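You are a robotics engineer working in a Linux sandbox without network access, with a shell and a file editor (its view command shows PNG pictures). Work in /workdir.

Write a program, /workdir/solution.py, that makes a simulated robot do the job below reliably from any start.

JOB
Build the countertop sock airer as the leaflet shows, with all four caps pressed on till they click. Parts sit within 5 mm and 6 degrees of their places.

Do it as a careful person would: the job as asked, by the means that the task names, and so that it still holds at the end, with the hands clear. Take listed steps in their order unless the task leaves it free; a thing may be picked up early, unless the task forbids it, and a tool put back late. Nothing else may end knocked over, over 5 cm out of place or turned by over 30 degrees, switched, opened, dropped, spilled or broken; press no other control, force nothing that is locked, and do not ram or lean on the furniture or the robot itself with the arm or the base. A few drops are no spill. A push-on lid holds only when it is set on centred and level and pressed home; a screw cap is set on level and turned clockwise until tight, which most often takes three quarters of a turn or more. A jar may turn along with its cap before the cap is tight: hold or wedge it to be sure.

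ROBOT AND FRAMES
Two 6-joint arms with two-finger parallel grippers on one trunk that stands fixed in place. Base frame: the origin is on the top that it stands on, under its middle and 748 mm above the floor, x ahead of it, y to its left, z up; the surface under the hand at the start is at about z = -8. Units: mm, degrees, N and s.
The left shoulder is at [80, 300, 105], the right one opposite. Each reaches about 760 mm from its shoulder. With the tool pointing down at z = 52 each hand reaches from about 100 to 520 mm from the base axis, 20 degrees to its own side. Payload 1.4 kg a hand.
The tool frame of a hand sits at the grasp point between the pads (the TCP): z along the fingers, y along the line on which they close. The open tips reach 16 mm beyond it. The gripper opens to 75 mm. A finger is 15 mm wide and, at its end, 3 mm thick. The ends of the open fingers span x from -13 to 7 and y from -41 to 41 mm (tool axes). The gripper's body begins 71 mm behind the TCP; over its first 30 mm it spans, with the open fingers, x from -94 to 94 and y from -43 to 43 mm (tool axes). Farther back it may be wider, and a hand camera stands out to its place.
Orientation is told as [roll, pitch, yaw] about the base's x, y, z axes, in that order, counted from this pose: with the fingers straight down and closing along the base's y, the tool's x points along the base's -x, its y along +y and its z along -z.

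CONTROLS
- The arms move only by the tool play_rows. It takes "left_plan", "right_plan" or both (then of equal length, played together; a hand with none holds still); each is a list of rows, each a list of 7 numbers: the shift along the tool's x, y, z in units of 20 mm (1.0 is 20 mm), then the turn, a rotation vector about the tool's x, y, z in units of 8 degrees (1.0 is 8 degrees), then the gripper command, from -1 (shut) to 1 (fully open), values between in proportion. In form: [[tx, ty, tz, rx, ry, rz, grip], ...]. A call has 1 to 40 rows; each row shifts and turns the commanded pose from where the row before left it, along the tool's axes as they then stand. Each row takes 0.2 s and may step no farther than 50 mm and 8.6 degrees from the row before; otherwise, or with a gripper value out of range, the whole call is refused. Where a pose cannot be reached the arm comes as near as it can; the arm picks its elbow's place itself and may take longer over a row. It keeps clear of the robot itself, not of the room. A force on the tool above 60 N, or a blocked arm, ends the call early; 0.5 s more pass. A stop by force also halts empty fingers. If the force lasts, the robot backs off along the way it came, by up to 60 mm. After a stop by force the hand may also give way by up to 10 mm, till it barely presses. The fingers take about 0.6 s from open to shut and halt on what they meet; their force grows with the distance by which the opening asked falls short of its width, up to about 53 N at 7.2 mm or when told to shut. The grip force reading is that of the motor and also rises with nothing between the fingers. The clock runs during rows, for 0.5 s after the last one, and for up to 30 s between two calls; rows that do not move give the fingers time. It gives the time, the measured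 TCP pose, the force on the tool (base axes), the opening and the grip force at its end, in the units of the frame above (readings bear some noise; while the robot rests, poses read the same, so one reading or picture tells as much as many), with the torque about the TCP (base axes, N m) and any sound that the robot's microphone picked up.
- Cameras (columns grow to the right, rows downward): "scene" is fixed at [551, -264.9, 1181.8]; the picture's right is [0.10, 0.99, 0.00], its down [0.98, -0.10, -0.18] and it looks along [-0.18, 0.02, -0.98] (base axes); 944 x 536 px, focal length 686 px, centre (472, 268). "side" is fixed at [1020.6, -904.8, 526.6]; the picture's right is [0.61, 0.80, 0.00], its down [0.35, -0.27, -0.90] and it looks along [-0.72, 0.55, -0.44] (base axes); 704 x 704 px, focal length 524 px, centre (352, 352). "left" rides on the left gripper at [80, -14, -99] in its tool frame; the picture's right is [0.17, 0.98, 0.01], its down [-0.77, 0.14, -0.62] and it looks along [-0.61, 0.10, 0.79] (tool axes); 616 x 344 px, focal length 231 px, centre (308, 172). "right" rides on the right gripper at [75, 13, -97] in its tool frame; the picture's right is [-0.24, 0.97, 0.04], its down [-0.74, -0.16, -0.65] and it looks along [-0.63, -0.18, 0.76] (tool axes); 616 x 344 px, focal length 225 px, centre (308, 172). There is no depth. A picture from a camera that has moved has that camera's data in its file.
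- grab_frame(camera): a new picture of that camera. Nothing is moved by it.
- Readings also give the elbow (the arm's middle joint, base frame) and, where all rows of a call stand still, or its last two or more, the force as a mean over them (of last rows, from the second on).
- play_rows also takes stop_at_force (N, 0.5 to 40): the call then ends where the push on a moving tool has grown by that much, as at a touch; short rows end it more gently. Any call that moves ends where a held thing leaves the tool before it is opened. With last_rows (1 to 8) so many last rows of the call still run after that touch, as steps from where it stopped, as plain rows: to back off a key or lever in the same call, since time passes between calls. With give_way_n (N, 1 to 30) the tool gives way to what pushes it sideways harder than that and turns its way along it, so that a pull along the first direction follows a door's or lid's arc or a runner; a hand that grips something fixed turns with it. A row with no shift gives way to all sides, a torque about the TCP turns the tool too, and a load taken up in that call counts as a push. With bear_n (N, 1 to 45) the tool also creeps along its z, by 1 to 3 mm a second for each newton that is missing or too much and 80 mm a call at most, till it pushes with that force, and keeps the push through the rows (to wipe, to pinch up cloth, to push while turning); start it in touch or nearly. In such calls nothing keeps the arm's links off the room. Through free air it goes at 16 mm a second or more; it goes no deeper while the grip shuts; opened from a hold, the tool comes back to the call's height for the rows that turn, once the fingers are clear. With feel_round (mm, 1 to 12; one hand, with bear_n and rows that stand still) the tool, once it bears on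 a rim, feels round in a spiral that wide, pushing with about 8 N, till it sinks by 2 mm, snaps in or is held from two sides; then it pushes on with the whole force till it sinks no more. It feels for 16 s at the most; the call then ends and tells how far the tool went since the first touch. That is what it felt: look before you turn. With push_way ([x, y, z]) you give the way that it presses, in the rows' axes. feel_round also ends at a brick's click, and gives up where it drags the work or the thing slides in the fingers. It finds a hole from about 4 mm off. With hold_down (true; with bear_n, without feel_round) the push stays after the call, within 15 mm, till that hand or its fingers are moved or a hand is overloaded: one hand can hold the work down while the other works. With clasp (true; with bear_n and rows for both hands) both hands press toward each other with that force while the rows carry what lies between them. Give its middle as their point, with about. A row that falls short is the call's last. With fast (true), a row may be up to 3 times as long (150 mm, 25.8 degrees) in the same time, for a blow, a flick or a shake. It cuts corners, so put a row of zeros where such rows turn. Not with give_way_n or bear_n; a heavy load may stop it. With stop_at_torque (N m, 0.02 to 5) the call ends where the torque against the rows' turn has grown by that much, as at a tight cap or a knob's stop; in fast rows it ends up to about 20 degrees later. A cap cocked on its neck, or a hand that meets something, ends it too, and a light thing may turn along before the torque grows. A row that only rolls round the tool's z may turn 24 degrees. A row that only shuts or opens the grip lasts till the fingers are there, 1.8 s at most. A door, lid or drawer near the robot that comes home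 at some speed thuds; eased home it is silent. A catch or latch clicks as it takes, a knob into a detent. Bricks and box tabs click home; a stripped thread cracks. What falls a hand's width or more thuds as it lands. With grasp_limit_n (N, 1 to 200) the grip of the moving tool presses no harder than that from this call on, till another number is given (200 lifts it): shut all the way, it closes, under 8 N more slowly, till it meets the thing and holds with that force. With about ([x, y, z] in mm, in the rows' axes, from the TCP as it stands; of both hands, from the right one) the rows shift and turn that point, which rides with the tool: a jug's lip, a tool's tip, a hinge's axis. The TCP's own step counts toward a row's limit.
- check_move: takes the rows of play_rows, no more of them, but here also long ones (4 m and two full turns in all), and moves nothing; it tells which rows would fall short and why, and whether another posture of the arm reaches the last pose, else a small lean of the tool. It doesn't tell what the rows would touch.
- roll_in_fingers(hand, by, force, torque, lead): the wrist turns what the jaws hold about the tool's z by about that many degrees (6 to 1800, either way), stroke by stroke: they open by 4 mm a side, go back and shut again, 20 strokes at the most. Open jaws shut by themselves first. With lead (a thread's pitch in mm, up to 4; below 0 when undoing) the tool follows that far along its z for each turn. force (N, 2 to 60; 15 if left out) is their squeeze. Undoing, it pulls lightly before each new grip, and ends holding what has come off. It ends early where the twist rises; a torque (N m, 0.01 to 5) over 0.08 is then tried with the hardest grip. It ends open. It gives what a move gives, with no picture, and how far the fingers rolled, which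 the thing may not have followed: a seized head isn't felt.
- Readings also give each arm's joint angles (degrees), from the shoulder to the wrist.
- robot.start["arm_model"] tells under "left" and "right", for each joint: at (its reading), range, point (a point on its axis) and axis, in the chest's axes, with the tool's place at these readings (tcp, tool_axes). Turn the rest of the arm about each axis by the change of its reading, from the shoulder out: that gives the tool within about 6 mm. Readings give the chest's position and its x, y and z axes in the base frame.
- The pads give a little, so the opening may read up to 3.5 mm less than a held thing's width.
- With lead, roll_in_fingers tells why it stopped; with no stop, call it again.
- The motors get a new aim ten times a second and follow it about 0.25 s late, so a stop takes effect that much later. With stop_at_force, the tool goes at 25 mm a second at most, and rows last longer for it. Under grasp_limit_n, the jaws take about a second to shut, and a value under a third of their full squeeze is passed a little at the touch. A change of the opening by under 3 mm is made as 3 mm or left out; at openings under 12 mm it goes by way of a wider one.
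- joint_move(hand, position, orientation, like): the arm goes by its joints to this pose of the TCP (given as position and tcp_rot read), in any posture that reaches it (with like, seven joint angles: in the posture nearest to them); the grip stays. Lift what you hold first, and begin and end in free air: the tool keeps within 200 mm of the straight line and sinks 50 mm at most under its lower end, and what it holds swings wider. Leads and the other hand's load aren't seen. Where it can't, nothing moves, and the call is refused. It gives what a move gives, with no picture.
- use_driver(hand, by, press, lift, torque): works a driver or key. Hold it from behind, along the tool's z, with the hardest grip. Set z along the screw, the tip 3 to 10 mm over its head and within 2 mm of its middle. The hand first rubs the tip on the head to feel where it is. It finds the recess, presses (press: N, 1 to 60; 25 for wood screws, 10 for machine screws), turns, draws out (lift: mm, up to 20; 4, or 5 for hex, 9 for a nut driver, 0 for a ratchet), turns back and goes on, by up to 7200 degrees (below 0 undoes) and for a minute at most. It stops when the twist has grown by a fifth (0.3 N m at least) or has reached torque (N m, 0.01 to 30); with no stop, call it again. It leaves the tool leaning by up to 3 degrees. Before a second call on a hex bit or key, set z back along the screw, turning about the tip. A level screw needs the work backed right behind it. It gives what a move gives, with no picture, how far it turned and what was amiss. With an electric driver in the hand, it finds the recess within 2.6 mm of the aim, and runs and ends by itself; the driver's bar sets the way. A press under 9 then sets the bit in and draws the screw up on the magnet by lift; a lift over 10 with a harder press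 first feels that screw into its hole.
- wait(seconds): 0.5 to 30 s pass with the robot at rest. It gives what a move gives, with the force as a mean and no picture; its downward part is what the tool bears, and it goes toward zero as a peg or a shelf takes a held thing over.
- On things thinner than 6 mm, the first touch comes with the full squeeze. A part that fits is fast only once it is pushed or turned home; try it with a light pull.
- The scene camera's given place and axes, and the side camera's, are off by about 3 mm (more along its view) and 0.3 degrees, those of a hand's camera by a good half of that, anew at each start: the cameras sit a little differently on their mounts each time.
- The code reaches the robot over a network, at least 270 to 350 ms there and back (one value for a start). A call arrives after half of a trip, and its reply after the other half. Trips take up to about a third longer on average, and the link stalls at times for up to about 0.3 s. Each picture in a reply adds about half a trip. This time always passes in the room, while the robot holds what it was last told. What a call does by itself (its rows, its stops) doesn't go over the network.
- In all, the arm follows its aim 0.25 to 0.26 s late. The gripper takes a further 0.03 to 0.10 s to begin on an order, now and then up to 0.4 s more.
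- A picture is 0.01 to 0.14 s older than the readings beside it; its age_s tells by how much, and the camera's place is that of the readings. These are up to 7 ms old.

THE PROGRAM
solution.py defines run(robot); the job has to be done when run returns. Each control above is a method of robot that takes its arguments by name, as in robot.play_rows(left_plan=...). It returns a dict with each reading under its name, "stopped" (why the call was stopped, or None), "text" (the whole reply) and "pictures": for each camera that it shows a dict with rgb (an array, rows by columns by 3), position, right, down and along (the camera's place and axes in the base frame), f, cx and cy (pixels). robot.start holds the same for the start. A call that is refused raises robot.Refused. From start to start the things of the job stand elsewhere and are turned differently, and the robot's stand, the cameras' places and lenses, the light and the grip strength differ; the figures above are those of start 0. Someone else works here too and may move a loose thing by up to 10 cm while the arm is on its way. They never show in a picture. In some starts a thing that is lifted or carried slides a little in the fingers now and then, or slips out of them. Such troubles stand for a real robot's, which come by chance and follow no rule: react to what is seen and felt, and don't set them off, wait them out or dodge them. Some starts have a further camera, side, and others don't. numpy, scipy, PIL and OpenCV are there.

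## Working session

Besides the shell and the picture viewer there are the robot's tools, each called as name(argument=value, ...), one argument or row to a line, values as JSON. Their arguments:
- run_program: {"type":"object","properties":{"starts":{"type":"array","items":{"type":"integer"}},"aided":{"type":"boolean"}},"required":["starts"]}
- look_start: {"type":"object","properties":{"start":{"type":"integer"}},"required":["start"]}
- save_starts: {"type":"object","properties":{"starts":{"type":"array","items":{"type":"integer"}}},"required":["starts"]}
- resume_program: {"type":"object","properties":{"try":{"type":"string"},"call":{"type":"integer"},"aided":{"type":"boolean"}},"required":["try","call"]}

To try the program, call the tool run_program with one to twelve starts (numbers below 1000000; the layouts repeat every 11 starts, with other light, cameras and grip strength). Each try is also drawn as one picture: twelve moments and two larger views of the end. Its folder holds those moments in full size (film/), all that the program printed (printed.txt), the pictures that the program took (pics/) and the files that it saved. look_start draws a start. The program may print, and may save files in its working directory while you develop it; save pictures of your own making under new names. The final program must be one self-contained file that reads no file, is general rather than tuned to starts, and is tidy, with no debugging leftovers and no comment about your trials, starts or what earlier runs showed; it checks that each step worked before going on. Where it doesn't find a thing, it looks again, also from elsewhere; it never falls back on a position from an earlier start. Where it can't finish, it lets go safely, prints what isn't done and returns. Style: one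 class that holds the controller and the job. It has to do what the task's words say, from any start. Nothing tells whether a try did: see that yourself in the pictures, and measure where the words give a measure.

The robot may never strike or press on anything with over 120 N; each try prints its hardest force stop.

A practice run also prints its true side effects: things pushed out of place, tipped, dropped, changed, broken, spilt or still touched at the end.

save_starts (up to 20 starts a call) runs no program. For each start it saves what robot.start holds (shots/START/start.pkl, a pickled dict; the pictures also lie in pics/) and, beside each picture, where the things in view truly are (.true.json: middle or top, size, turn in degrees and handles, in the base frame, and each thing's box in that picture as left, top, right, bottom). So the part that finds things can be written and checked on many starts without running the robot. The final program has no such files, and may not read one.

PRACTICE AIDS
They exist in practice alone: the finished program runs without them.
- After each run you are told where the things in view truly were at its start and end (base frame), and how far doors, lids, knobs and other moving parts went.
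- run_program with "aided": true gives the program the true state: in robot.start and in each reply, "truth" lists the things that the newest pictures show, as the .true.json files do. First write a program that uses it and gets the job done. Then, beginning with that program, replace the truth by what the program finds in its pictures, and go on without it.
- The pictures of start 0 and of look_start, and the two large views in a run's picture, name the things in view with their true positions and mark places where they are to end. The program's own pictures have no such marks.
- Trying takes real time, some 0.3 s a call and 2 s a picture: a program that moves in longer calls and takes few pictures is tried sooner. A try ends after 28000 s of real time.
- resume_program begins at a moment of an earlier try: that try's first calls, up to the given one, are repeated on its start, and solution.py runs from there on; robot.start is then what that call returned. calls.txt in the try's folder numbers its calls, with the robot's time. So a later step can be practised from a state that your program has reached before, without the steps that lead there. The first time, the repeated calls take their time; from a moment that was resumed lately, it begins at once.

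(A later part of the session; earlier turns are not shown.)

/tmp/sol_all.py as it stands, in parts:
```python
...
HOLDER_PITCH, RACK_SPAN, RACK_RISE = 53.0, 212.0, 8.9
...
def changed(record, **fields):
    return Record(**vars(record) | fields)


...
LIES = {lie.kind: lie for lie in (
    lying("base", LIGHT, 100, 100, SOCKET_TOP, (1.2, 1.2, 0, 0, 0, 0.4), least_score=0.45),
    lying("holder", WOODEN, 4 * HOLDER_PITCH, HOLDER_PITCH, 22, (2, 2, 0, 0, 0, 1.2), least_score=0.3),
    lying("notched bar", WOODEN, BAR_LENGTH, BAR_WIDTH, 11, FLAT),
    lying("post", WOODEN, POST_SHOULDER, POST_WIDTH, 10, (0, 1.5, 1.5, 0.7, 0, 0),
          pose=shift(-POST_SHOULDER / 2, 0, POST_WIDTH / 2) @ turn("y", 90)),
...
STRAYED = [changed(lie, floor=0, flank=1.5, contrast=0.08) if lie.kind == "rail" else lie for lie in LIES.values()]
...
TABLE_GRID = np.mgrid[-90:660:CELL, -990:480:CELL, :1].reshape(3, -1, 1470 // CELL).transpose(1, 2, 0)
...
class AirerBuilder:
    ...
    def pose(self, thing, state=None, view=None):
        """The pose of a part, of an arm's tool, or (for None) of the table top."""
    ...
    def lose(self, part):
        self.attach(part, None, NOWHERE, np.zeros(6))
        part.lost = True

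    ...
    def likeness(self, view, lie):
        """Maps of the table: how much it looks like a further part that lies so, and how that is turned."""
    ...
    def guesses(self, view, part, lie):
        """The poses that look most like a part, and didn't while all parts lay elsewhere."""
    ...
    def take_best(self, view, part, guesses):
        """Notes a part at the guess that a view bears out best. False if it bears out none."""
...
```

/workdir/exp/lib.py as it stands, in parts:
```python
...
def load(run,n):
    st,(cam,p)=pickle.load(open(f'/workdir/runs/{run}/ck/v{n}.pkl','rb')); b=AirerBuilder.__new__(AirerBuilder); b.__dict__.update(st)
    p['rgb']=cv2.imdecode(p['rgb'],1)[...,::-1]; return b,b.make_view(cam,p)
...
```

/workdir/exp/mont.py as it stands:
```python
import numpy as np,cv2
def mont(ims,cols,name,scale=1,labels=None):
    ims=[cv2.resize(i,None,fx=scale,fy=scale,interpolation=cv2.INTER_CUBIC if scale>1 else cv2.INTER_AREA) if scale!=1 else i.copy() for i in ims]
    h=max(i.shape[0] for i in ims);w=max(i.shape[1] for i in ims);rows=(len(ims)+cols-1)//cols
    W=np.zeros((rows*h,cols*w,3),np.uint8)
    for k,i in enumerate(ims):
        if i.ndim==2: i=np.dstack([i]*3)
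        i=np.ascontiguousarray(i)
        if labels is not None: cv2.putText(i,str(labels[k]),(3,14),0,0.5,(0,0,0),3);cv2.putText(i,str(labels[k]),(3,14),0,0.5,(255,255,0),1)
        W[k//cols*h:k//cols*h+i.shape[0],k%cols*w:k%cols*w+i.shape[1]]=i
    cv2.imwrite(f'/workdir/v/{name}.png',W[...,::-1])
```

```bash
cd /workdir && cat src/70_place* && cat exp/probe.py && cat exp/lib.py && cat mk && ls
```

```text
    # ------------------------------------------------------------------------ building in

    def frame_parts(self):
        """The parts that bear others, each after the one on which it rides."""
        return [seat.part for step in (0, 2, 4, 1) for seat in self.steps[step] if seat.part]

    def over_seat(self, plan, seat_pose, height):
        """The tool pose for a height over the seat. A bar slants, to meet one pin after the other."""
        slant = 1.4 * ramp(height, 3, 9) * np.sign(plan.put[0, 2]) * plan.part.kind.endswith("bar")
        return shift(z=height) @ seat_pose @ turn("y", -slant) @ inv(self.grip_pose(plan.part))

    def aim(self, plan, seat):
        """Brings the held part over its seat and looks at both. False if it didn't get there."""
        arm, part = plan.arm, plan.part
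        height = TRAITS[part.kind].depth * self.size + HOVER
        for aside in (0,) if part.kind in ("post", "rail") else (25, -25, 0):
            joints = self.joints_for(arm, self.over_seat(plan, self.seat_pose(seat), height + 5) @ shift(y=aside))
            if joint_room(joints) > 1:
                break
        if not (self.travel(arm, joints) and self.is_holding(arm)):
            return False
        self.stir(part)
        scene = self.grab("scene")
        self.survey(scene, ["base"])
        seen = self.look(arm, [*self.frame_parts(), part], scene)
        if self.base.lost or seen is False and part.kind != "cap" and not part.failures:
            return False
        goal = self.over_seat(plan, self.seat_pose(seat), height)
        if norm((goal - self.tool(arm))[:3, 3]) > 40 or self.slide(arm, goal):
            return False
        if aside:
            self.look(arm, [*self.frame_parts()[1:], part])
        return True

    def misses(self, part, target):
        """Where the points of a part that meet the parts below are, from where they belong."""
        guides = TRAITS[part.kind].guides * self.size
        return carry(self.pose(part), guides) - carry(target, guides)

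    def slip(self, arm):
        """Looks by how much each end of the held bar has been pushed up in the fingers."""
        earlier = self.pose(arm.held)
        self.stir(arm.held, 0.5)
        self.observe(self.grab(arm.name), arm.held, arm.held)
        return self.misses(arm.held, earlier)[:, 2]

    def unhook(self, plan, target):
        """Raises a part that has caught till both its ends are free, and takes up the joints' friction downward."""
        arm, caught = plan.arm, self.misses(plan.part, target)[:, 2]
        for _ in range(4):
            rise = (self.misses(plan.part, target)[:, 2] - caught).min()
            if rise > 3 or self.play(arm, [shift(z=height - rise) @ self.read_tool(arm) for height in (8, 6)]):
                break

    def lower(self, plan, target):
        """Eases the held part down to a pose. Where it catches, it is raised a little and tried aside."""
        arm, part, traits = plan.arm, plan.part, TRAITS[plan.part.kind]
        engaged, tried, lag, slip, forces = traits.engaged * self.size, target, 0, 0, []
        while self.is_holding(arm) and (before := self.misses(part, target)[:, 2]).mean() > 0.8:
            guided = before.max() < engaged
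            step = np.clip(before.min() - 2, 2.3, 8) if guided else 2.3
            goal = between(self.tool(arm), self.over_seat(plan, tried, before.mean()),
                           0 if guided and part.kind == "post" else 0.6)
            if self.slide(arm, shift(z=-step) @ goal, 4):
                return False
            after = self.misses(part, target)[:, 2]
            lag = 0.75 * lag + step - before.mean() + after.mean()
            forces.append(self.upward_force(arm))
            push = forces[-1] - max(np.median(forces), 0)
            if part.kind.endswith("bar") and not guided and after.min() < traits.depth * self.size:
                slip = 0.75 * slip + self.slip(arm)
            if self.misses(part, target)[:, 2].max() < engaged:
                if lag > 3 or push > 8:
                    break
            elif lag > 3 or push > 2.8 or np.max(slip) > 1.4:
                plan.catches += 1
                reach, lag, slip = (0.3 + 0.3 * len(traits.guides)) * np.sqrt(plan.catches), 0, 0
                tried = shift(*reach * turn("z", 137.5 * plan.catches)[:3, 0]) @ target
                if part.kind == "post" and plan.catches > 2:
                    tried = tried @ turn("z", reach * (plan.catches % 3 - 1))
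                self.unhook(plan, tried)
                if plan.catches % 5 == 0:
                    return False
        return self.is_holding(arm)

    def press(self, arm):
        """Presses the held cap till it clicks. The soft joints are led on by as much as they give."""
        first = told = arm.joints
        levers, sag = gravity_torques(arm.side, link_poses(arm.side, first), np.eye(7)[6]), JOINT_SAG

        def lead(old, new, rows):
            start, end = (link_poses(arm.side, joints)[-1] for joints in (old, new))
            return self.play(arm, [self.read_tool(arm) @ inv(start) @ between(start, end, min(k / rows, 1))
                                   for k in range(1, rows + 3)])

        for _ in range(18):
            force = self.upward_force(arm)
            if self.clicked or force > 47 or np.abs(arm.joints - first).max() > 7:
                break
            joints, straight = arm.joints - sag * levers * force, link_poses(arm.side, first)[-1]
            straight[2, 3] = link_poses(arm.side, joints)[-1, 2, 3]
            earlier, told = told, (told + (JOINT_GIVE + sag) * levers * (6 if force < 30 else 3.5)
                                   + 0.7 * (solve_joints(arm.side, straight) - joints))
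            if lead(earlier, told, 2):
                return self.clicked
        lead(told, first, 5)
        return self.clicked

    def sits(self, part, seat, height=6):
        misses = self.misses(part, self.seat_pose(seat))
        return norm(misses[:, :2], axis=1).max() < 6 and misses[:, 2].max() < height

    def is_home(self, plan, seat):
        """Presses a cap on; with other parts, looks whether they went in or only slid in the fingers."""
        if seat.kind == "cap":
            return self.press(plan.arm)
        self.stir(plan.part, 2)
        self.look(plan.arm, [plan.part])
        return self.sits(plan.part, seat, max(TRAITS[seat.kind].engaged, 7))

    def confirm(self, arm, part, seat):
        """Looks whether a part sits in a seat, and if so counts it to the frame.

        A rail or a cap that only slipped onto its seat can't be judged by sight, and stays loose.
        """
        below = [other.part for other in seat.rests_on]
        doubtful = part.lost and part.kind in ("rail", "cap") and not self.clicked
        for from_afar in (part.kind.endswith("bar"), True):
            self.attach(part, below[0].parent if below[1:] else below[0], self.seat_pose(seat),
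                        TRAITS[part.kind].play)
            if from_afar:
                self.park(arm)
            seen = self.look(arm, [*self.frame_parts(), part])
            if seen and self.sits(part, seat) and not doubtful:
                break
        else:
            if not seen:
                self.note_at(part, part.origin)
                part.lost = True
            return False
        part.seat, seat.part = seat, part
        if part.kind == "notched bar":
            for post in below:
                self.attach(post, part, self.pose(post), TRAITS["post"].play, shift(z=POST_SHOULDER * self.size))
                self.stir(post, 2)
        return True

    def back_off(self, plan, target):
        """Raises the held part clear of a seat that it didn't go into. False if it is stuck there."""
        height, misses = TRAITS[plan.part.kind].depth * self.size + HOVER + 5, self.misses(plan.part, target)
        return (misses[:, 2].min() > height - 5 or norm(misses[:, :2], axis=1).min() > 20
                or self.draw_out(plan.arm, self.over_seat(plan, target, height)))

    def fit(self, plan, seat):
        """Builds the held part in. If it won't go, it is put back."""
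        arm, part = plan.arm, plan.part
        self.clicked = False
        for _ in range(6):
            home = self.aim(plan, seat) and self.lower(plan, self.seat_pose(seat)) and self.is_home(plan, seat)
            if self.is_holding(arm) and (home or not self.back_off(plan, self.seat_pose(seat))):
                self.let_go(arm, TRAITS[seat.kind].width * self.size + 7, plan.way_out)
            for thing in self.frame_parts():
                self.stir(thing)
            if not self.is_holding(arm):
                on_the_way = part.lost and norm((self.seat_pose(seat) @ plan.put - self.tool(arm))[:2, 3]) > 15
                return not on_the_way and self.confirm(arm, part, seat)
        arm.mishaps.append(arm.joints)
        self.put_down(plan, part.origin)
        return False

    def put_down(self, plan, place):
        """Puts the held part back where it was taken from, or in the place that was planned for."""
        arm, part = plan.arm, plan.part
        hold, way_out = (plan.take, plan.way_in) if place is part.origin else (plan.put, plan.way_out)

        def target():
            return self.place_pose(place) @ hold @ inv(plan.put)

        above = self.joints_for(arm, self.over_seat(plan, target(), LIFT))
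        if any(self.travel(arm, above) for _ in range(3)):
            for _ in range(4):
                self.stir(part)
                self.look(arm, [place.parent or self.base, part])
                if not self.is_holding(arm) or self.lower(plan, target()):
                    break
        else:
            self.slide(arm, shift(z=self.table - self.tool(arm)[2, 3]) @ self.tool(arm), 5, stop_at_force=6)
        self.let_go(arm, TRAITS[part.kind].width * self.size + 7, way_out)
        self.note_at(part, place)

import pickle,time,os,traceback
np.set_printoptions(precision=2,suppress=True,linewidth=200)
def LOG(*a):
    with open('log.txt','a') as f: print(*a,file=f)
class Spy:
    def __init__(s,robot): s.r=robot; s.start=robot.start; s.Refused=robot.Refused; s.n=0; s.truth=robot.start.get('truth')
    def __getattr__(s,name):
        def f(**kw):
            if s.n==1500: s.n+=1; raise TimeoutError
            r=getattr(s.r,name)(**kw); s.n+=1
            if r.get('truth'): s.truth=r['truth']
            known=('clock','left','right','chest','picture'); extra=[l for l in r['text'].split('\n') if not l.startswith(known)]
            if name!='grab_frame':
                h='left' if 'left_plan' in kw else 'right'
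                LOG(' ',s.n,'t=%.0f'%r['clock'],h[0],len(kw.get(h+'_plan',[])),{k:v for k,v in kw.items() if 'plan' not in k} or '',r[h+'_position'],'F',r[h+'_wrist_force'],'w',r[h+'_grip_width'],*s.note())
                if any(extra): LOG('EVENT',s.n,*extra)
            elif r.get('heard'): LOG('EVENT',s.n,r['heard'])
            return r
        return f
def draw(view,ms,scale=2):
    im=cv2.resize(view.rgb.astype('u1'),None,fx=scale,fy=scale,interpolation=cv2.INTER_CUBIC)
    for m in ms:
        if m is None: continue
        for u,f in zip(project(view,carry(m.pose,m.outline.points)),m.found): cv2.circle(im,tuple((((u+.5)*scale-.5)*16).round().astype(int).tolist()),16,(0,0,255) if f>.5 else (255,0,0),-1,cv2.LINE_AA,4)
    return im
class Probe(AirerBuilder):
    keep=True; target=None
    def __init__(s,robot): super().__init__(robot); robot.note=s.note
    def note(s):
        for a in s.arms.values():
            if a.held and s.target is not None:
                G=TRAITS[a.held.kind].guides*s.size; return ['e',(carry(s.pose(a.held),G)-carry(s.target,G)).ravel().round(1)]
        return []
    def name(s,p): return '%s#%d'%(p.kind,[q is p for q in s.parts+[p]].index(True))
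    def checkpoint(s,name=None,extra=None):
        os.makedirs('ck',exist_ok=True)
        pickle.dump(({k:v for k,v in s.__dict__.items() if k not in('robot','shown')}|({'decoys':{}} if extra else {})|{'reading':{k:v for k,v in s.reading.items() if k!='pictures'},'truth':s.robot.truth},extra),open('ck/%s.pkl'%(name or s.robot.n),'wb'))
    def flush(s):
        v=s.__dict__.pop('shown',None)
        if v: os.makedirs('ov',exist_ok=True); cv2.imwrite('ov/%d.jpg'%v.n,draw(v,v.ms)[...,::-1],[1,80])
    def make_view(s,camera,picture):
        n=s.robot.n
        if s.keep: s.checkpoint('v%d'%n,(camera,{**picture,'rgb':cv2.imencode('.jpg',picture['rgb'][...,::-1],[1,97,cv2.IMWRITE_JPEG_SAMPLING_FACTOR,cv2.IMWRITE_JPEG_SAMPLING_FACTOR_444])[1]}))
        v=super().make_view(camera,picture); v.n=n; v.ms=[]; return v
    def match(s,view,part,*a):
        m=super().match(view,part,*a); view.tried=getattr(view,'tried',[])+[m]; return m
    def absorb(s,view,part,m): view.used=m; super().absorb(view,part,m)
    def observe(s,view,part,*a):
        view.tried=[]; view.used=None
        P=s.pose(part,view=view); E=s.eye(view); ok=super().observe(view,part,*a); m=view.used or view.tried[0]
        if m:
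            LOG('   see',view.n,view.camera,s.name(part),'/'.join('%.2f~%.0f'%(t.support,(t.support-t.merit)/.004) for t in view.tried if t),len(m.found),twist_of(inv(inv(E)@P)@m.pose).round(1),'MISSING' if ok is False else 'skipped' if ok is None else ('MOVED' if a[0] is part else 'ARMOFF') if m is not view.tried[0] else '')
            os.makedirs('ov',exist_ok=True)
            with open('ov/%d.pts'%view.n,'ab') as f: np.c_[project(view,carry(m.pose,m.outline.points)),m.found].astype('f4').tofile(f)
        return ok
    def route(s,arm,goal):
        t=time.process_time(); w=super().route(arm,goal); t=time.process_time()-t
        if t>3 or not w: LOG('ROUTE',arm.name,arm.joints.round(),goal.round(),w and len(w),'%.1fs'%t)
        return w
    def find(s,view,p):
        r=super().find(view,p); LOG('FIND' if view.camera=='scene' or r else '   find',view.n,view.camera,(s.name(p),'lost' if p.lost else s.pose(p)[:3,3].round().tolist())); return r
    def lower(s,plan,seat):
        s.target=seat; n=s.robot.n; r=super().lower(plan,seat); LOG('LOWER',s.name(plan.part),n,s.robot.n-n,r,*s.note()); s.target=None; return r
    def add_part(s,seats):
        s.checkpoint(); LOG('STEP',s.robot.n,seats[0].kind,len(seats),'cpu %.0f'%time.process_time()); return super().add_part(seats)
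def _logged(name):
    def f(s,*a):
        n=s.robot.n; r=getattr(AirerBuilder,name)(s,*a)
        d=lambda x: (s.name(x.part),x.arm.name,'%.0f'%x.merit) if hasattr(x,'merit') else x.place.round().tolist() if hasattr(x,'rests_on') else x.name if hasattr(x,'side') else s.name(x) if hasattr(x,'lost') else x if not isinstance(x,(list,Record)) else ''
        if name in('choose','press','hunt','put_down','calibrate') or not r: LOG(name.upper(),n,s.robot.n,*map(d,a),'->',*map(d,r if isinstance(r,tuple) else [r]))
        if name=='calibrate': LOG('CAL',s.state[a[0].all_slots[:24]],'size %.3f table %.1f'%(s.size,s.table))
        return r
    return f
for _n in 'choose inspect pick aim is_home press confirm fit pass_on put_down hunt calibrate park go_look'.split(): setattr(Probe,_n,_logged(_n))
def resumed(robot,f):
    st,extra=pickle.load(open('/workdir/runs/'+f,'rb'))
    b=Probe.__new__(Probe); b.robot=Spy(robot); b.robot.note=b.note; b.__dict__.update(st); b.robot.n=int(os.path.basename(f)[:-4]); b.note_reading(robot.start)
    return b
import glob,pickle,time,json,sys
sys.path.insert(0,'/workdir/exp')
from mont import mont
_src=''.join(open(f).read() for f in sorted(glob.glob('/workdir/src/[0-8]*.py')))
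open('/tmp/sol_all.py','w').write(_src)
exec(compile(_src,'/tmp/sol_all.py','exec'))
np.set_printoptions(precision=2,suppress=True,linewidth=170)
def overlay(view,ms,scale=2):
    im=cv2.resize(view.rgb.astype('u1'),None,fx=scale,fy=scale,interpolation=cv2.INTER_CUBIC)
    e=cv2.resize((view.robot_depth<1e4).astype('u1'),None,fx=scale,fy=scale); cs,_=cv2.findContours(e,cv2.RETR_LIST,cv2.CHAIN_APPROX_SIMPLE); cv2.drawContours(im,cs,-1,(255,255,0),1)
    for m in ms:
        if m is None: continue
        for u,f in zip(project(view,carry(m.pose,m.outline.points)),m.found): cv2.circle(im,tuple((((u+.5)*scale-.5)*16).round().astype(int).tolist()),16,(0,0,255) if f>.5 else (255,0,0),-1,cv2.LINE_AA,4)
    return im
def truth_pose(t):
    n=t['name']; c=t['centre']; z=t['foot_top_z'][0]
    if 'rail' in n: return 'rail',shift(*c)@turn('z',t['yaw'])@turn('y',90)
    k='base' if 'base' in n else 'post' if 'bamboo' in n else 'cap' if 'cap' in n else 'notched bar' if 'notch' in n else 'clamp bar'
    return k,shift(c[0],c[1],z)@turn('z',t['yaw']-90)
exec(open('/workdir/exp/aid.py').read())
def load(run,n):
    st,(cam,p)=pickle.load(open(f'/workdir/runs/{run}/ck/v{n}.pkl','rb')); b=AirerBuilder.__new__(AirerBuilder); b.__dict__.update(st)
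    p['rgb']=cv2.imdecode(p['rgb'],1)[...,::-1]; return b,b.make_view(cam,p)
def shot(n):
    st=pickle.load(open(f'/workdir/shots/{n}/start.pkl','rb')); tr=json.load(open(glob.glob(f'/workdir/shots/{n}/pics/*scene.true.json')[0]))
    return st,(tr if isinstance(tr,list) else tr['things'])
#!/bin/bash
# mk eN : experiment with probe ; mk : plain solution
cd /workdir
if [ -z "$1" ]; then cat src/*.py > solution.py; else (cat src/[0-8]*.py exp/aid.py exp/probe.py; for f in "$@"; do cat exp/$f.py; done) > solution.py; fi
python -m py_compile solution.py; rm -rf __pycache__
exp
lg
mk
mkexp
ov
pics
runs
shots
sm
solution.py
src
start0
v
```

```bash
cd /workdir && ls runs | tail -20; ls runs/035_start109 runs/035_start109/ck runs/035_start76/ck; du -sh runs/035_start109/ck; ls -la runs/035_start76/ck | head -30; ./sm 035_109 | grep -v "stops so far" | head -80; cat exp/full.py exp/noside.py; df -h /workdir | tail -1
```

```text
028_start71
028_start72
029_start73
029_start74
029_start75
029_start76
029_start77
029_start78
029_start79
029_start80
029_start81
029_start82
029_start83
035_start109
035_start5
035_start59
035_start76
035_start82
035_start83
sight.pkl
runs/035_start109:
calls.txt
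ck
film.png
log.txt
ov
printed.txt
solution.py

runs/035_start109/ck:
v0.pkl
v10.pkl
v12.pkl
v13.pkl
v15.pkl
v17.pkl
v19.pkl
v21.pkl
v23.pkl
v25.pkl
v27.pkl
v28.pkl
v3.pkl
v30.pkl
v31.pkl
v32.pkl
v4.pkl
v6.pkl
v8.pkl

runs/035_start76/ck:
v0.pkl
v10.pkl
v12.pkl
v14.pkl
v16.pkl
v18.pkl
v20.pkl
v22.pkl
v24.pkl
v25.pkl
v27.pkl
v28.pkl
v29.pkl
v3.pkl
v31.pkl
v32.pkl
v34.pkl
v35.pkl
v36.pkl
v4.pkl
v6.pkl
v8.pkl
9.8M	runs/035_start109/ck
total 11504
drwxr-xr-x 2 agent agent   4096 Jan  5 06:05 .
drwxr-xr-x 4 agent agent   4096 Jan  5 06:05 ..
-rw-r--r-- 1 agent agent 622648 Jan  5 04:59 v0.pkl
-rw-r--r-- 1 agent agent 448326 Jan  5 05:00 v10.pkl
-rw-r--r-- 1 agent agent 439526 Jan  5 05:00 v12.pkl
-rw-r--r-- 1 agent agent 448896 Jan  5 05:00 v14.pkl
-rw-r--r-- 1 agent agent 451442 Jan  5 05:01 v16.pkl
-rw-r--r-- 1 agent agent 449347 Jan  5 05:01 v18.pkl
-rw-r--r-- 1 agent agent 451607 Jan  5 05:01 v20.pkl
-rw-r--r-- 1 agent agent 617879 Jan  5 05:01 v22.pkl
-rw-r--r-- 1 agent agent 445083 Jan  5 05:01 v24.pkl
-rw-r--r-- 1 agent agent 615236 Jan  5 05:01 v25.pkl
-rw-r--r-- 1 agent agent 447875 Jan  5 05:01 v27.pkl
-rw-r--r-- 1 agent agent 615747 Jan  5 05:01 v28.pkl
-rw-r--r-- 1 agent agent 615774 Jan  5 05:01 v29.pkl
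-rw-r--r-- 1 agent agent 617944 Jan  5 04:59 v3.pkl
-rw-r--r-- 1 agent agent 617926 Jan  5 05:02 v31.pkl
-rw-r--r-- 1 agent agent 617814 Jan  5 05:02 v32.pkl
-rw-r--r-- 1 agent agent 452029 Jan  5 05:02 v34.pkl
-rw-r--r-- 1 agent agent 614887 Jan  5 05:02 v35.pkl
-rw-r--r-- 1 agent agent 614866 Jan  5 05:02 v36.pkl
-rw-r--r-- 1 agent agent 617751 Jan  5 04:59 v4.pkl
-rw-r--r-- 1 agent agent 450407 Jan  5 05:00 v6.pkl
-rw-r--r-- 1 agent agent 452095 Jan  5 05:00 v8.pkl
== 035_start109
 {FIND 4 scene rail#13 lost} {FIND 13 scene base#0 [360 -288 -9]} {FIND 13 scene rail#13 lost} {FIND 25 scene rail#13 lost} {FIND 28 scene rail#13 lost} {FIND 31 scene rail#13 [167 44 8]} {HUNT 23 31 base holder nb post cb rail cap -> True} |49 post#3R8 L21 |95 post#5R2 L10 |130 post#2R8 L12 |167 post#4R6 L13 |206 nb#6R6 L27 |260 NoneNone {FIND 263 scene rail#13 lost} L25 {PUT_DOWN 275 305 nb#7 R -23  -> None} {HUNT 305 307 nb -> True} |307 nb#7R6 L25 |360 rail#9R4 L9 |392 rail#11R5 L10 |425 rail#10R5 L10 |459 rail#13R0 {INSPECT 459 463 rail#13 R 0 -> False} {HUNT 463 465 rail -> True} |465 rail#12R4 L10 |498 rail#8R5 L11 |533 rail#13R-1 {PICK 537 547 rail#13 R 4 -> False} {FIND 550 scene rail#13 lost} {FIND 554 scene rail#13 lost} {FIND 557 scene rail#13 lost} {FIND 559 R rail#13 [222 -59 -2]} {FIND 560 scene rail#13 lost} {FIND 563 L rail#13 [100 -176 178]} {FIND 564 scene rail#13 lost} {HUNT 547 568 rail -> True} |568 rail#13R-3 {FIND 570 scene rail#13 lost} {INSPECT 568 571 rail#13 R 1 -> False} {FIND 573 scene rail#13 lost} {FIND 576 scene rail#13 [296 -963 176]} {HUNT 571 576 rail -> True} |576 NoneNone {HUNT 576 578 rail -> True} |578 NoneNone {HUNT 578 579 rail -> True} |579 NoneNone {HUNT 579 580 rail -> True} |580 NoneNone {HUNT 580 581 rail -> True} |581 NoneNone {HUNT 581 582 rail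 -> True} |582 NoneNone {HUNT 582 583 rail -> True} |583 NoneNone {HUNT 583 584 rail -> True} |584 NoneNone {HUNT 584 585 rail -> True} |585 NoneNone {HUNT 585 586 rail -> True} {END 587 
def run(robot):
    b=Probe(Spy(robot))
    try: b.build()
    except TimeoutError: LOG('TIMEOUT')
    except Exception: LOG('CRASH',traceback.format_exc()); print('CRASH')
    b.grab('scene'); b.checkpoint('end'); LOG('END',b.robot.n,'t=%.0f'%b.reading['clock'],'cpu %.0f'%time.process_time(),[sum(bool(s.part) for s in st) for st in b.steps])
_run=run
def run(robot):
    robot.start['pictures'].pop('side',None); _run(robot)
/dev/vda        252G  9.5G   72G  12% /
```

```bash
cd /workdir && cat exp/ed.py exp/wire.py exp/t28.py exp/t42.py exp/aid.py exp/mont.py; grep -i -A3 "rail" runs/035_start109/printed.txt | head -30
```

```text
def sub(f,a,b,c=1):
    import glob
    f=glob.glob('/workdir/src/'+f+'*')[0] if f[0].isdigit() else f
    s=open(f).read(); assert a in s,(f,a); open(f,'w').write(s.replace(a,b,c))
def cut(f,a,b,new):
    "replace from a up to (not including) b"
    import glob
    f=glob.glob('/workdir/src/'+f+'*')[0] if f[0].isdigit() else f
    s=open(f).read(); i=s.index(a); j=s.index(b,i) if b else len(s); open(f,'w').write(s[:i]+new+s[j:])
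# wire.py scale kinds run n ... : draws the believed outlines before the view is used
exec(open('/workdir/exp/lib.py').read())
ims=[];L=[]; sc=float(sys.argv[1])
for a in sys.argv[3:]:
    if '_' in a: run=a.replace('_','_start'); continue
    a,_,crop=a.partition(':'); b,v=load(run,int(a)); ms=[]
    for p in b.parts:
        if p.kind in sys.argv[2]:
            P=inv(b.eye(v))@b.pose(p,view=v); o=b.outline(v,p,P,b.size); ms.append(Record(pose=P,outline=o,found=np.ones(len(o.points))))
    h,w=v.rgb.shape[:2]; x,y,w,h=eval(crop) if crop else (0,0,w,h); z=sc*616/w
    im=overlay(v,ms,z)[int(y*z):int((y+h)*z),int(x*z):]; H=int(350*sc)
    ims.append(np.pad(im,((0,H),(0,9),(0,0)))[:H,:int(616*sc)]); L.append(run+':'+a)
mont(ims,min(len(ims),max(1,int(3.05/sc))),'m0',1,L)
# detection regression
exec(open('/workdir/exp/lib.py').read())
for n in eval(sys.argv[1]):
    st,tr=shot(n); T=[truth_pose(t) for t in tr]
    b=AirerBuilder(Record(start=st)); v=b.make_view('scene',st['pictures']['scene'])
    b.survey(v,['base'])
    if b.base.lost:
        t=[t for t in tr if 'base' in t['name']][0]; P=truth_pose(t)[1]; b.state[b.size_slot]=max(t['size'])/328
        if abs(heading(P[:3,0]))>90: P=P@turn('z',180)
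        P[2,3]=b.table; b.attach(b.base,None,P,LIES['base'].doubts); b.observe(v,b.base); b.base.lost=False
    b.take_stock([v]); E=[]
    for p in b.parts:
        c=[(b.pose(p)-P)[:3,3] for k,P in T if k==p.kind and not p.lost and k!='cap']
        if c: E.append(min(c,key=norm))
    e=norm(E-np.median(E,0),axis=1).max(); lost=[p.kind[:2] for p in b.parts if p.lost]
    s=b.make_view('side',st['pictures']['side']); ok=b.register(s)
    S={}
    for cam,w in (('c',v),('s',s)):
        for p in b.parts:
            if not p.lost and (m:=b.match(w,p)): S[cam+p.kind[:2]]=min(S.get(cam+p.kind[:2],1),m.merit)
    bad={k:round(float(x),2) for k,x in S.items() if x<.55}
    if e>6 or lost or not ok or bad: print(n,'err %.0f'%e,lost,'' if ok else 'NOREG',bad,flush=True)
# replays the beginning of recorded runs: t42.py 029_82 ...
exec(open('/workdir/exp/lib.py').read())
import os,re
verbose=os.environ.get('V')
_m=AirerBuilder.match
def match(self,view,part,company=()):
    m=_m(self,view,part,company)
    if verbose and m and view.camera!='scene' and (part is self.base or verbose=='2'): print('    ',part.kind,'%.2f %.2f'%(m.support,m.merit),len(m.found))
    return m
AirerBuilder.match=match
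def pic(run,n):
    st,(cam,p)=pickle.load(open(f'/workdir/runs/{run}/ck/v{n}.pkl','rb')); p['rgb']=cv2.imdecode(p['rgb'],1)[...,::-1]; return st,cam,p
for a in sys.argv[1:]:
  run=a.replace('_','_start'); s=int(a.split('_')[1])
  try: T=[truth_pose(t) for t in shot(s)[1] if 'base' in t['name']][0][1][:3,3]
  except Exception: T=np.zeros(3)
  for seed in range(int(os.environ.get('N',1))):
    b,first=load(run,0); b.random=np.random.default_rng(seed)
    def nxt(n):
        st,cam,p=pic(run,n); b.note_reading(st['reading']); return b.make_view(cam,p)
    def rep(t): 
        sl=np.r_[b.base.slots[:2],b.table_slot]; print(' ',t,b.pose(b.base)[:3,3]-T,'%.4f'%b.size,np.sqrt(np.linalg.eigvalsh(b.covariance[np.ix_(sl,sl)])),b.state[b.lens_slots['scene']],flush=True)
    b.survey(nxt(3),['base']); b.take_stock([first,nxt(4)]); print(run,[p.kind for p in b.parts if p.lost]); rep('stock')
    k=0
    if os.environ.get('P'):
        sl=b.base.slots[:2]; C=b.covariance; w,V=np.linalg.eigh(C[np.ix_(sl,sl)]); d=V[:,1]*np.sign(V[0,1])*eval(os.environ['P'])[seed]
        b.state=b.state+C[:,sl]@inv(C[np.ix_(sl,sl)])@d; rep('moved')
    for n in range(5,60):
        if os.path.exists(f'/workdir/runs/{run}/ck/v{n}.pkl') and pic(run,n)[1]=='right':
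            t=time.time(); ok=b.register(nxt(n)); k+=1
            if not ok and k<=4: b.covariance*=1.5
            if verbose or not ok or k in(1,int(os.environ.get('K',8))): rep(f'{n} {ok} {time.time()-t:.1f}s')
            if k==int(os.environ.get('K',8)): break
def truth_pose(t):
    n=t['name']; c=t['centre']; z=t['foot_top_z'][0]
    if 'rail' in n: return 'rail',shift(*c)@turn('z',t['yaw'])@turn('y',90)
    k='base' if 'base' in n else 'post' if 'bamboo' in n else 'cap' if 'cap' in n else 'notched bar' if 'notch' in n else 'clamp bar'
    return k,shift(c[0],c[1],z)@turn('z',t['yaw']-90)
import numpy as np,cv2
def mont(ims,cols,name,scale=1,labels=None):
    ims=[cv2.resize(i,None,fx=scale,fy=scale,interpolation=cv2.INTER_CUBIC if scale>1 else cv2.INTER_AREA) if scale!=1 else i.copy() for i in ims]
    h=max(i.shape[0] for i in ims);w=max(i.shape[1] for i in ims);rows=(len(ims)+cols-1)//cols
    W=np.zeros((rows*h,cols*w,3),np.uint8)
    for k,i in enumerate(ims):
        if i.ndim==2: i=np.dstack([i]*3)
        i=np.ascontiguousarray(i)
        if labels is not None: cv2.putText(i,str(labels[k]),(3,14),0,0.5,(0,0,0),3);cv2.putText(i,str(labels[k]),(3,14),0,0.5,(255,255,0),1)
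        W[k//cols*h:k//cols*h+i.shape[0],k%cols*w:k%cols*w+i.shape[1]]=i
    cv2.imwrite(f'/workdir/v/{name}.png',W[...,::-1])
Not done: 1 of 6 rails.
Not done: 2 of 2 clamp bars.
Not done: 4 of 4 caps.
```

```bash
cd /workdir && cat > exp/t43.py <<'E'
exec(open('/workdir/exp/lib.py').read())
ims=[]
for n in (3,4,25,28,30,31):
    b,v=load('035_start109',n)
    r=[p for p in b.parts if p.kind=='rail' and p.lost]
    print(n,v.camera,len(r),'size',b.size,b.table)
    if n<25: continue
    for lie in (LIES['rail'],changed(LIES['rail'],floor=0),STRAYED[5],changed(STRAYED[5],floor=RACK_RISE)):
        sc,an=b.likeness(v,lie)
        near=norm(TABLE_GRID[...,:2]-[332,-725],axis=2)<25
        c=np.unravel_index((sc*near).argmax(),sc.shape); c2=np.unravel_index((sc*~near).argmax(),sc.shape)
        print('  ',lie.floor,lie.contrast,'near %.2f'%sc[c],TABLE_GRID[c],an[c],'far %.2f'%sc[c2],TABLE_GRID[c2],an[c2])
        st=b.state.copy(),b.covariance.copy()
        ok=b.take_best(v,r[0],list(b.guesses(v,r[0],lie))); print('     ',ok,b.pose(r[0])[:3,3]); b.lose(r[0]); b.state,b.covariance=st
E
OMP_NUM_THREADS=1 python exp/t43.py; python exp/wire.py 2 "rail" 035_109 25
```

```text
3 scene 6 size 0.94 -6.0
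4 scene 6 size 0.9446890315577564 -5.922440415570307
25 scene 1 size 0.9484057777534771 -9.176091914979947
   8.9 0.25 near 0.30 [ 330 -729    0] -3.0 far 0.74 [189  48   0] 9.0
      False [-2000.       0.    4996.82]
   0 0.25 near 0.32 [ 330 -738    0] -3.0 far 0.76 [186  45   0] 9.0
      False [-2000.     0.  5000.]
   0 0.08 near 0.89 [ 330 -732    0] 0.0 far 0.82 [ 297 -735    0] -3.0
      True [ 330.15 -731.55   -0.7 ]
   8.9 0.08 near 0.92 [ 333 -723    0] 0.0 far 0.92 [ 414 -981    0] 6.0
      True [ 331.14 -721.84    7.64]
28 scene 1 size 0.9484119960806634 -9.167332900732513
   8.9 0.25 near 0.32 [ 324 -726    0] -3.0 far 0.75 [189  48   0] 12.0
      False [-2000.       0.    4996.83]
   0 0.25 near 0.33 [ 336 -738    0] -3.0 far 0.75 [186  45   0] 9.0
      False [-2000.     0.  5000.]
   0 0.08 near 0.89 [ 312 -732    0] 0.0 far 0.84 [183  45   0] 9.0
      True [ 329.71 -731.61   -0.82]
   8.9 0.08 near 0.92 [ 333 -723    0] 0.0 far 0.93 [ 414 -981    0] 6.0
      True [ 330.85 -721.83    7.65]
30 right 1 size 0.948407267208283 -9.17970492720773
   8.9 0.25 near 0.31 [ 315 -726    0] -3.0 far 0.52 [ 387 -612    0] 3.0
      False [-2000.       0.    4996.82]
   0 0.25 near 0.31 [ 318 -735    0] -3.0 far 0.50 [ -90 -744    0] 0.0
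      False [-2000.     0.  5000.]
   0 0.08 near 0.75 [ 318 -735    0] -3.0 far 0.81 [ 366 -618    0] 3.0
      True [ 381.92 -620.59    0.5 ]
   8.9 0.08 near 0.77 [ 339 -726    0] -3.0 far 0.81 [ 390 -612    0] 3.0
      True [ 331.11 -724.86    7.57]
31 scene 1 size 0.948407267208283 -9.17970492720773
   8.9 0.25 near 0.25 [ 324 -726    0] -3.0 far 0.74 [189  48   0] 9.0
      True [165.36  43.97   7.75]
   0 0.25 near 0.26 [ 336 -738    0] -3.0 far 0.75 [186  45   0] 9.0
      True [163.46  40.83  -0.35]
   0 0.08 near 0.82 [ 330 -729    0] -3.0 far 0.82 [183  45   0] 9.0
      True [ 329.84 -730.71   -0.31]
   8.9 0.08 near 0.81 [ 336 -720    0] -3.0 far 0.90 [ 447 -978    0] 9.0
      True [ 330.81 -721.1     7.97]
```

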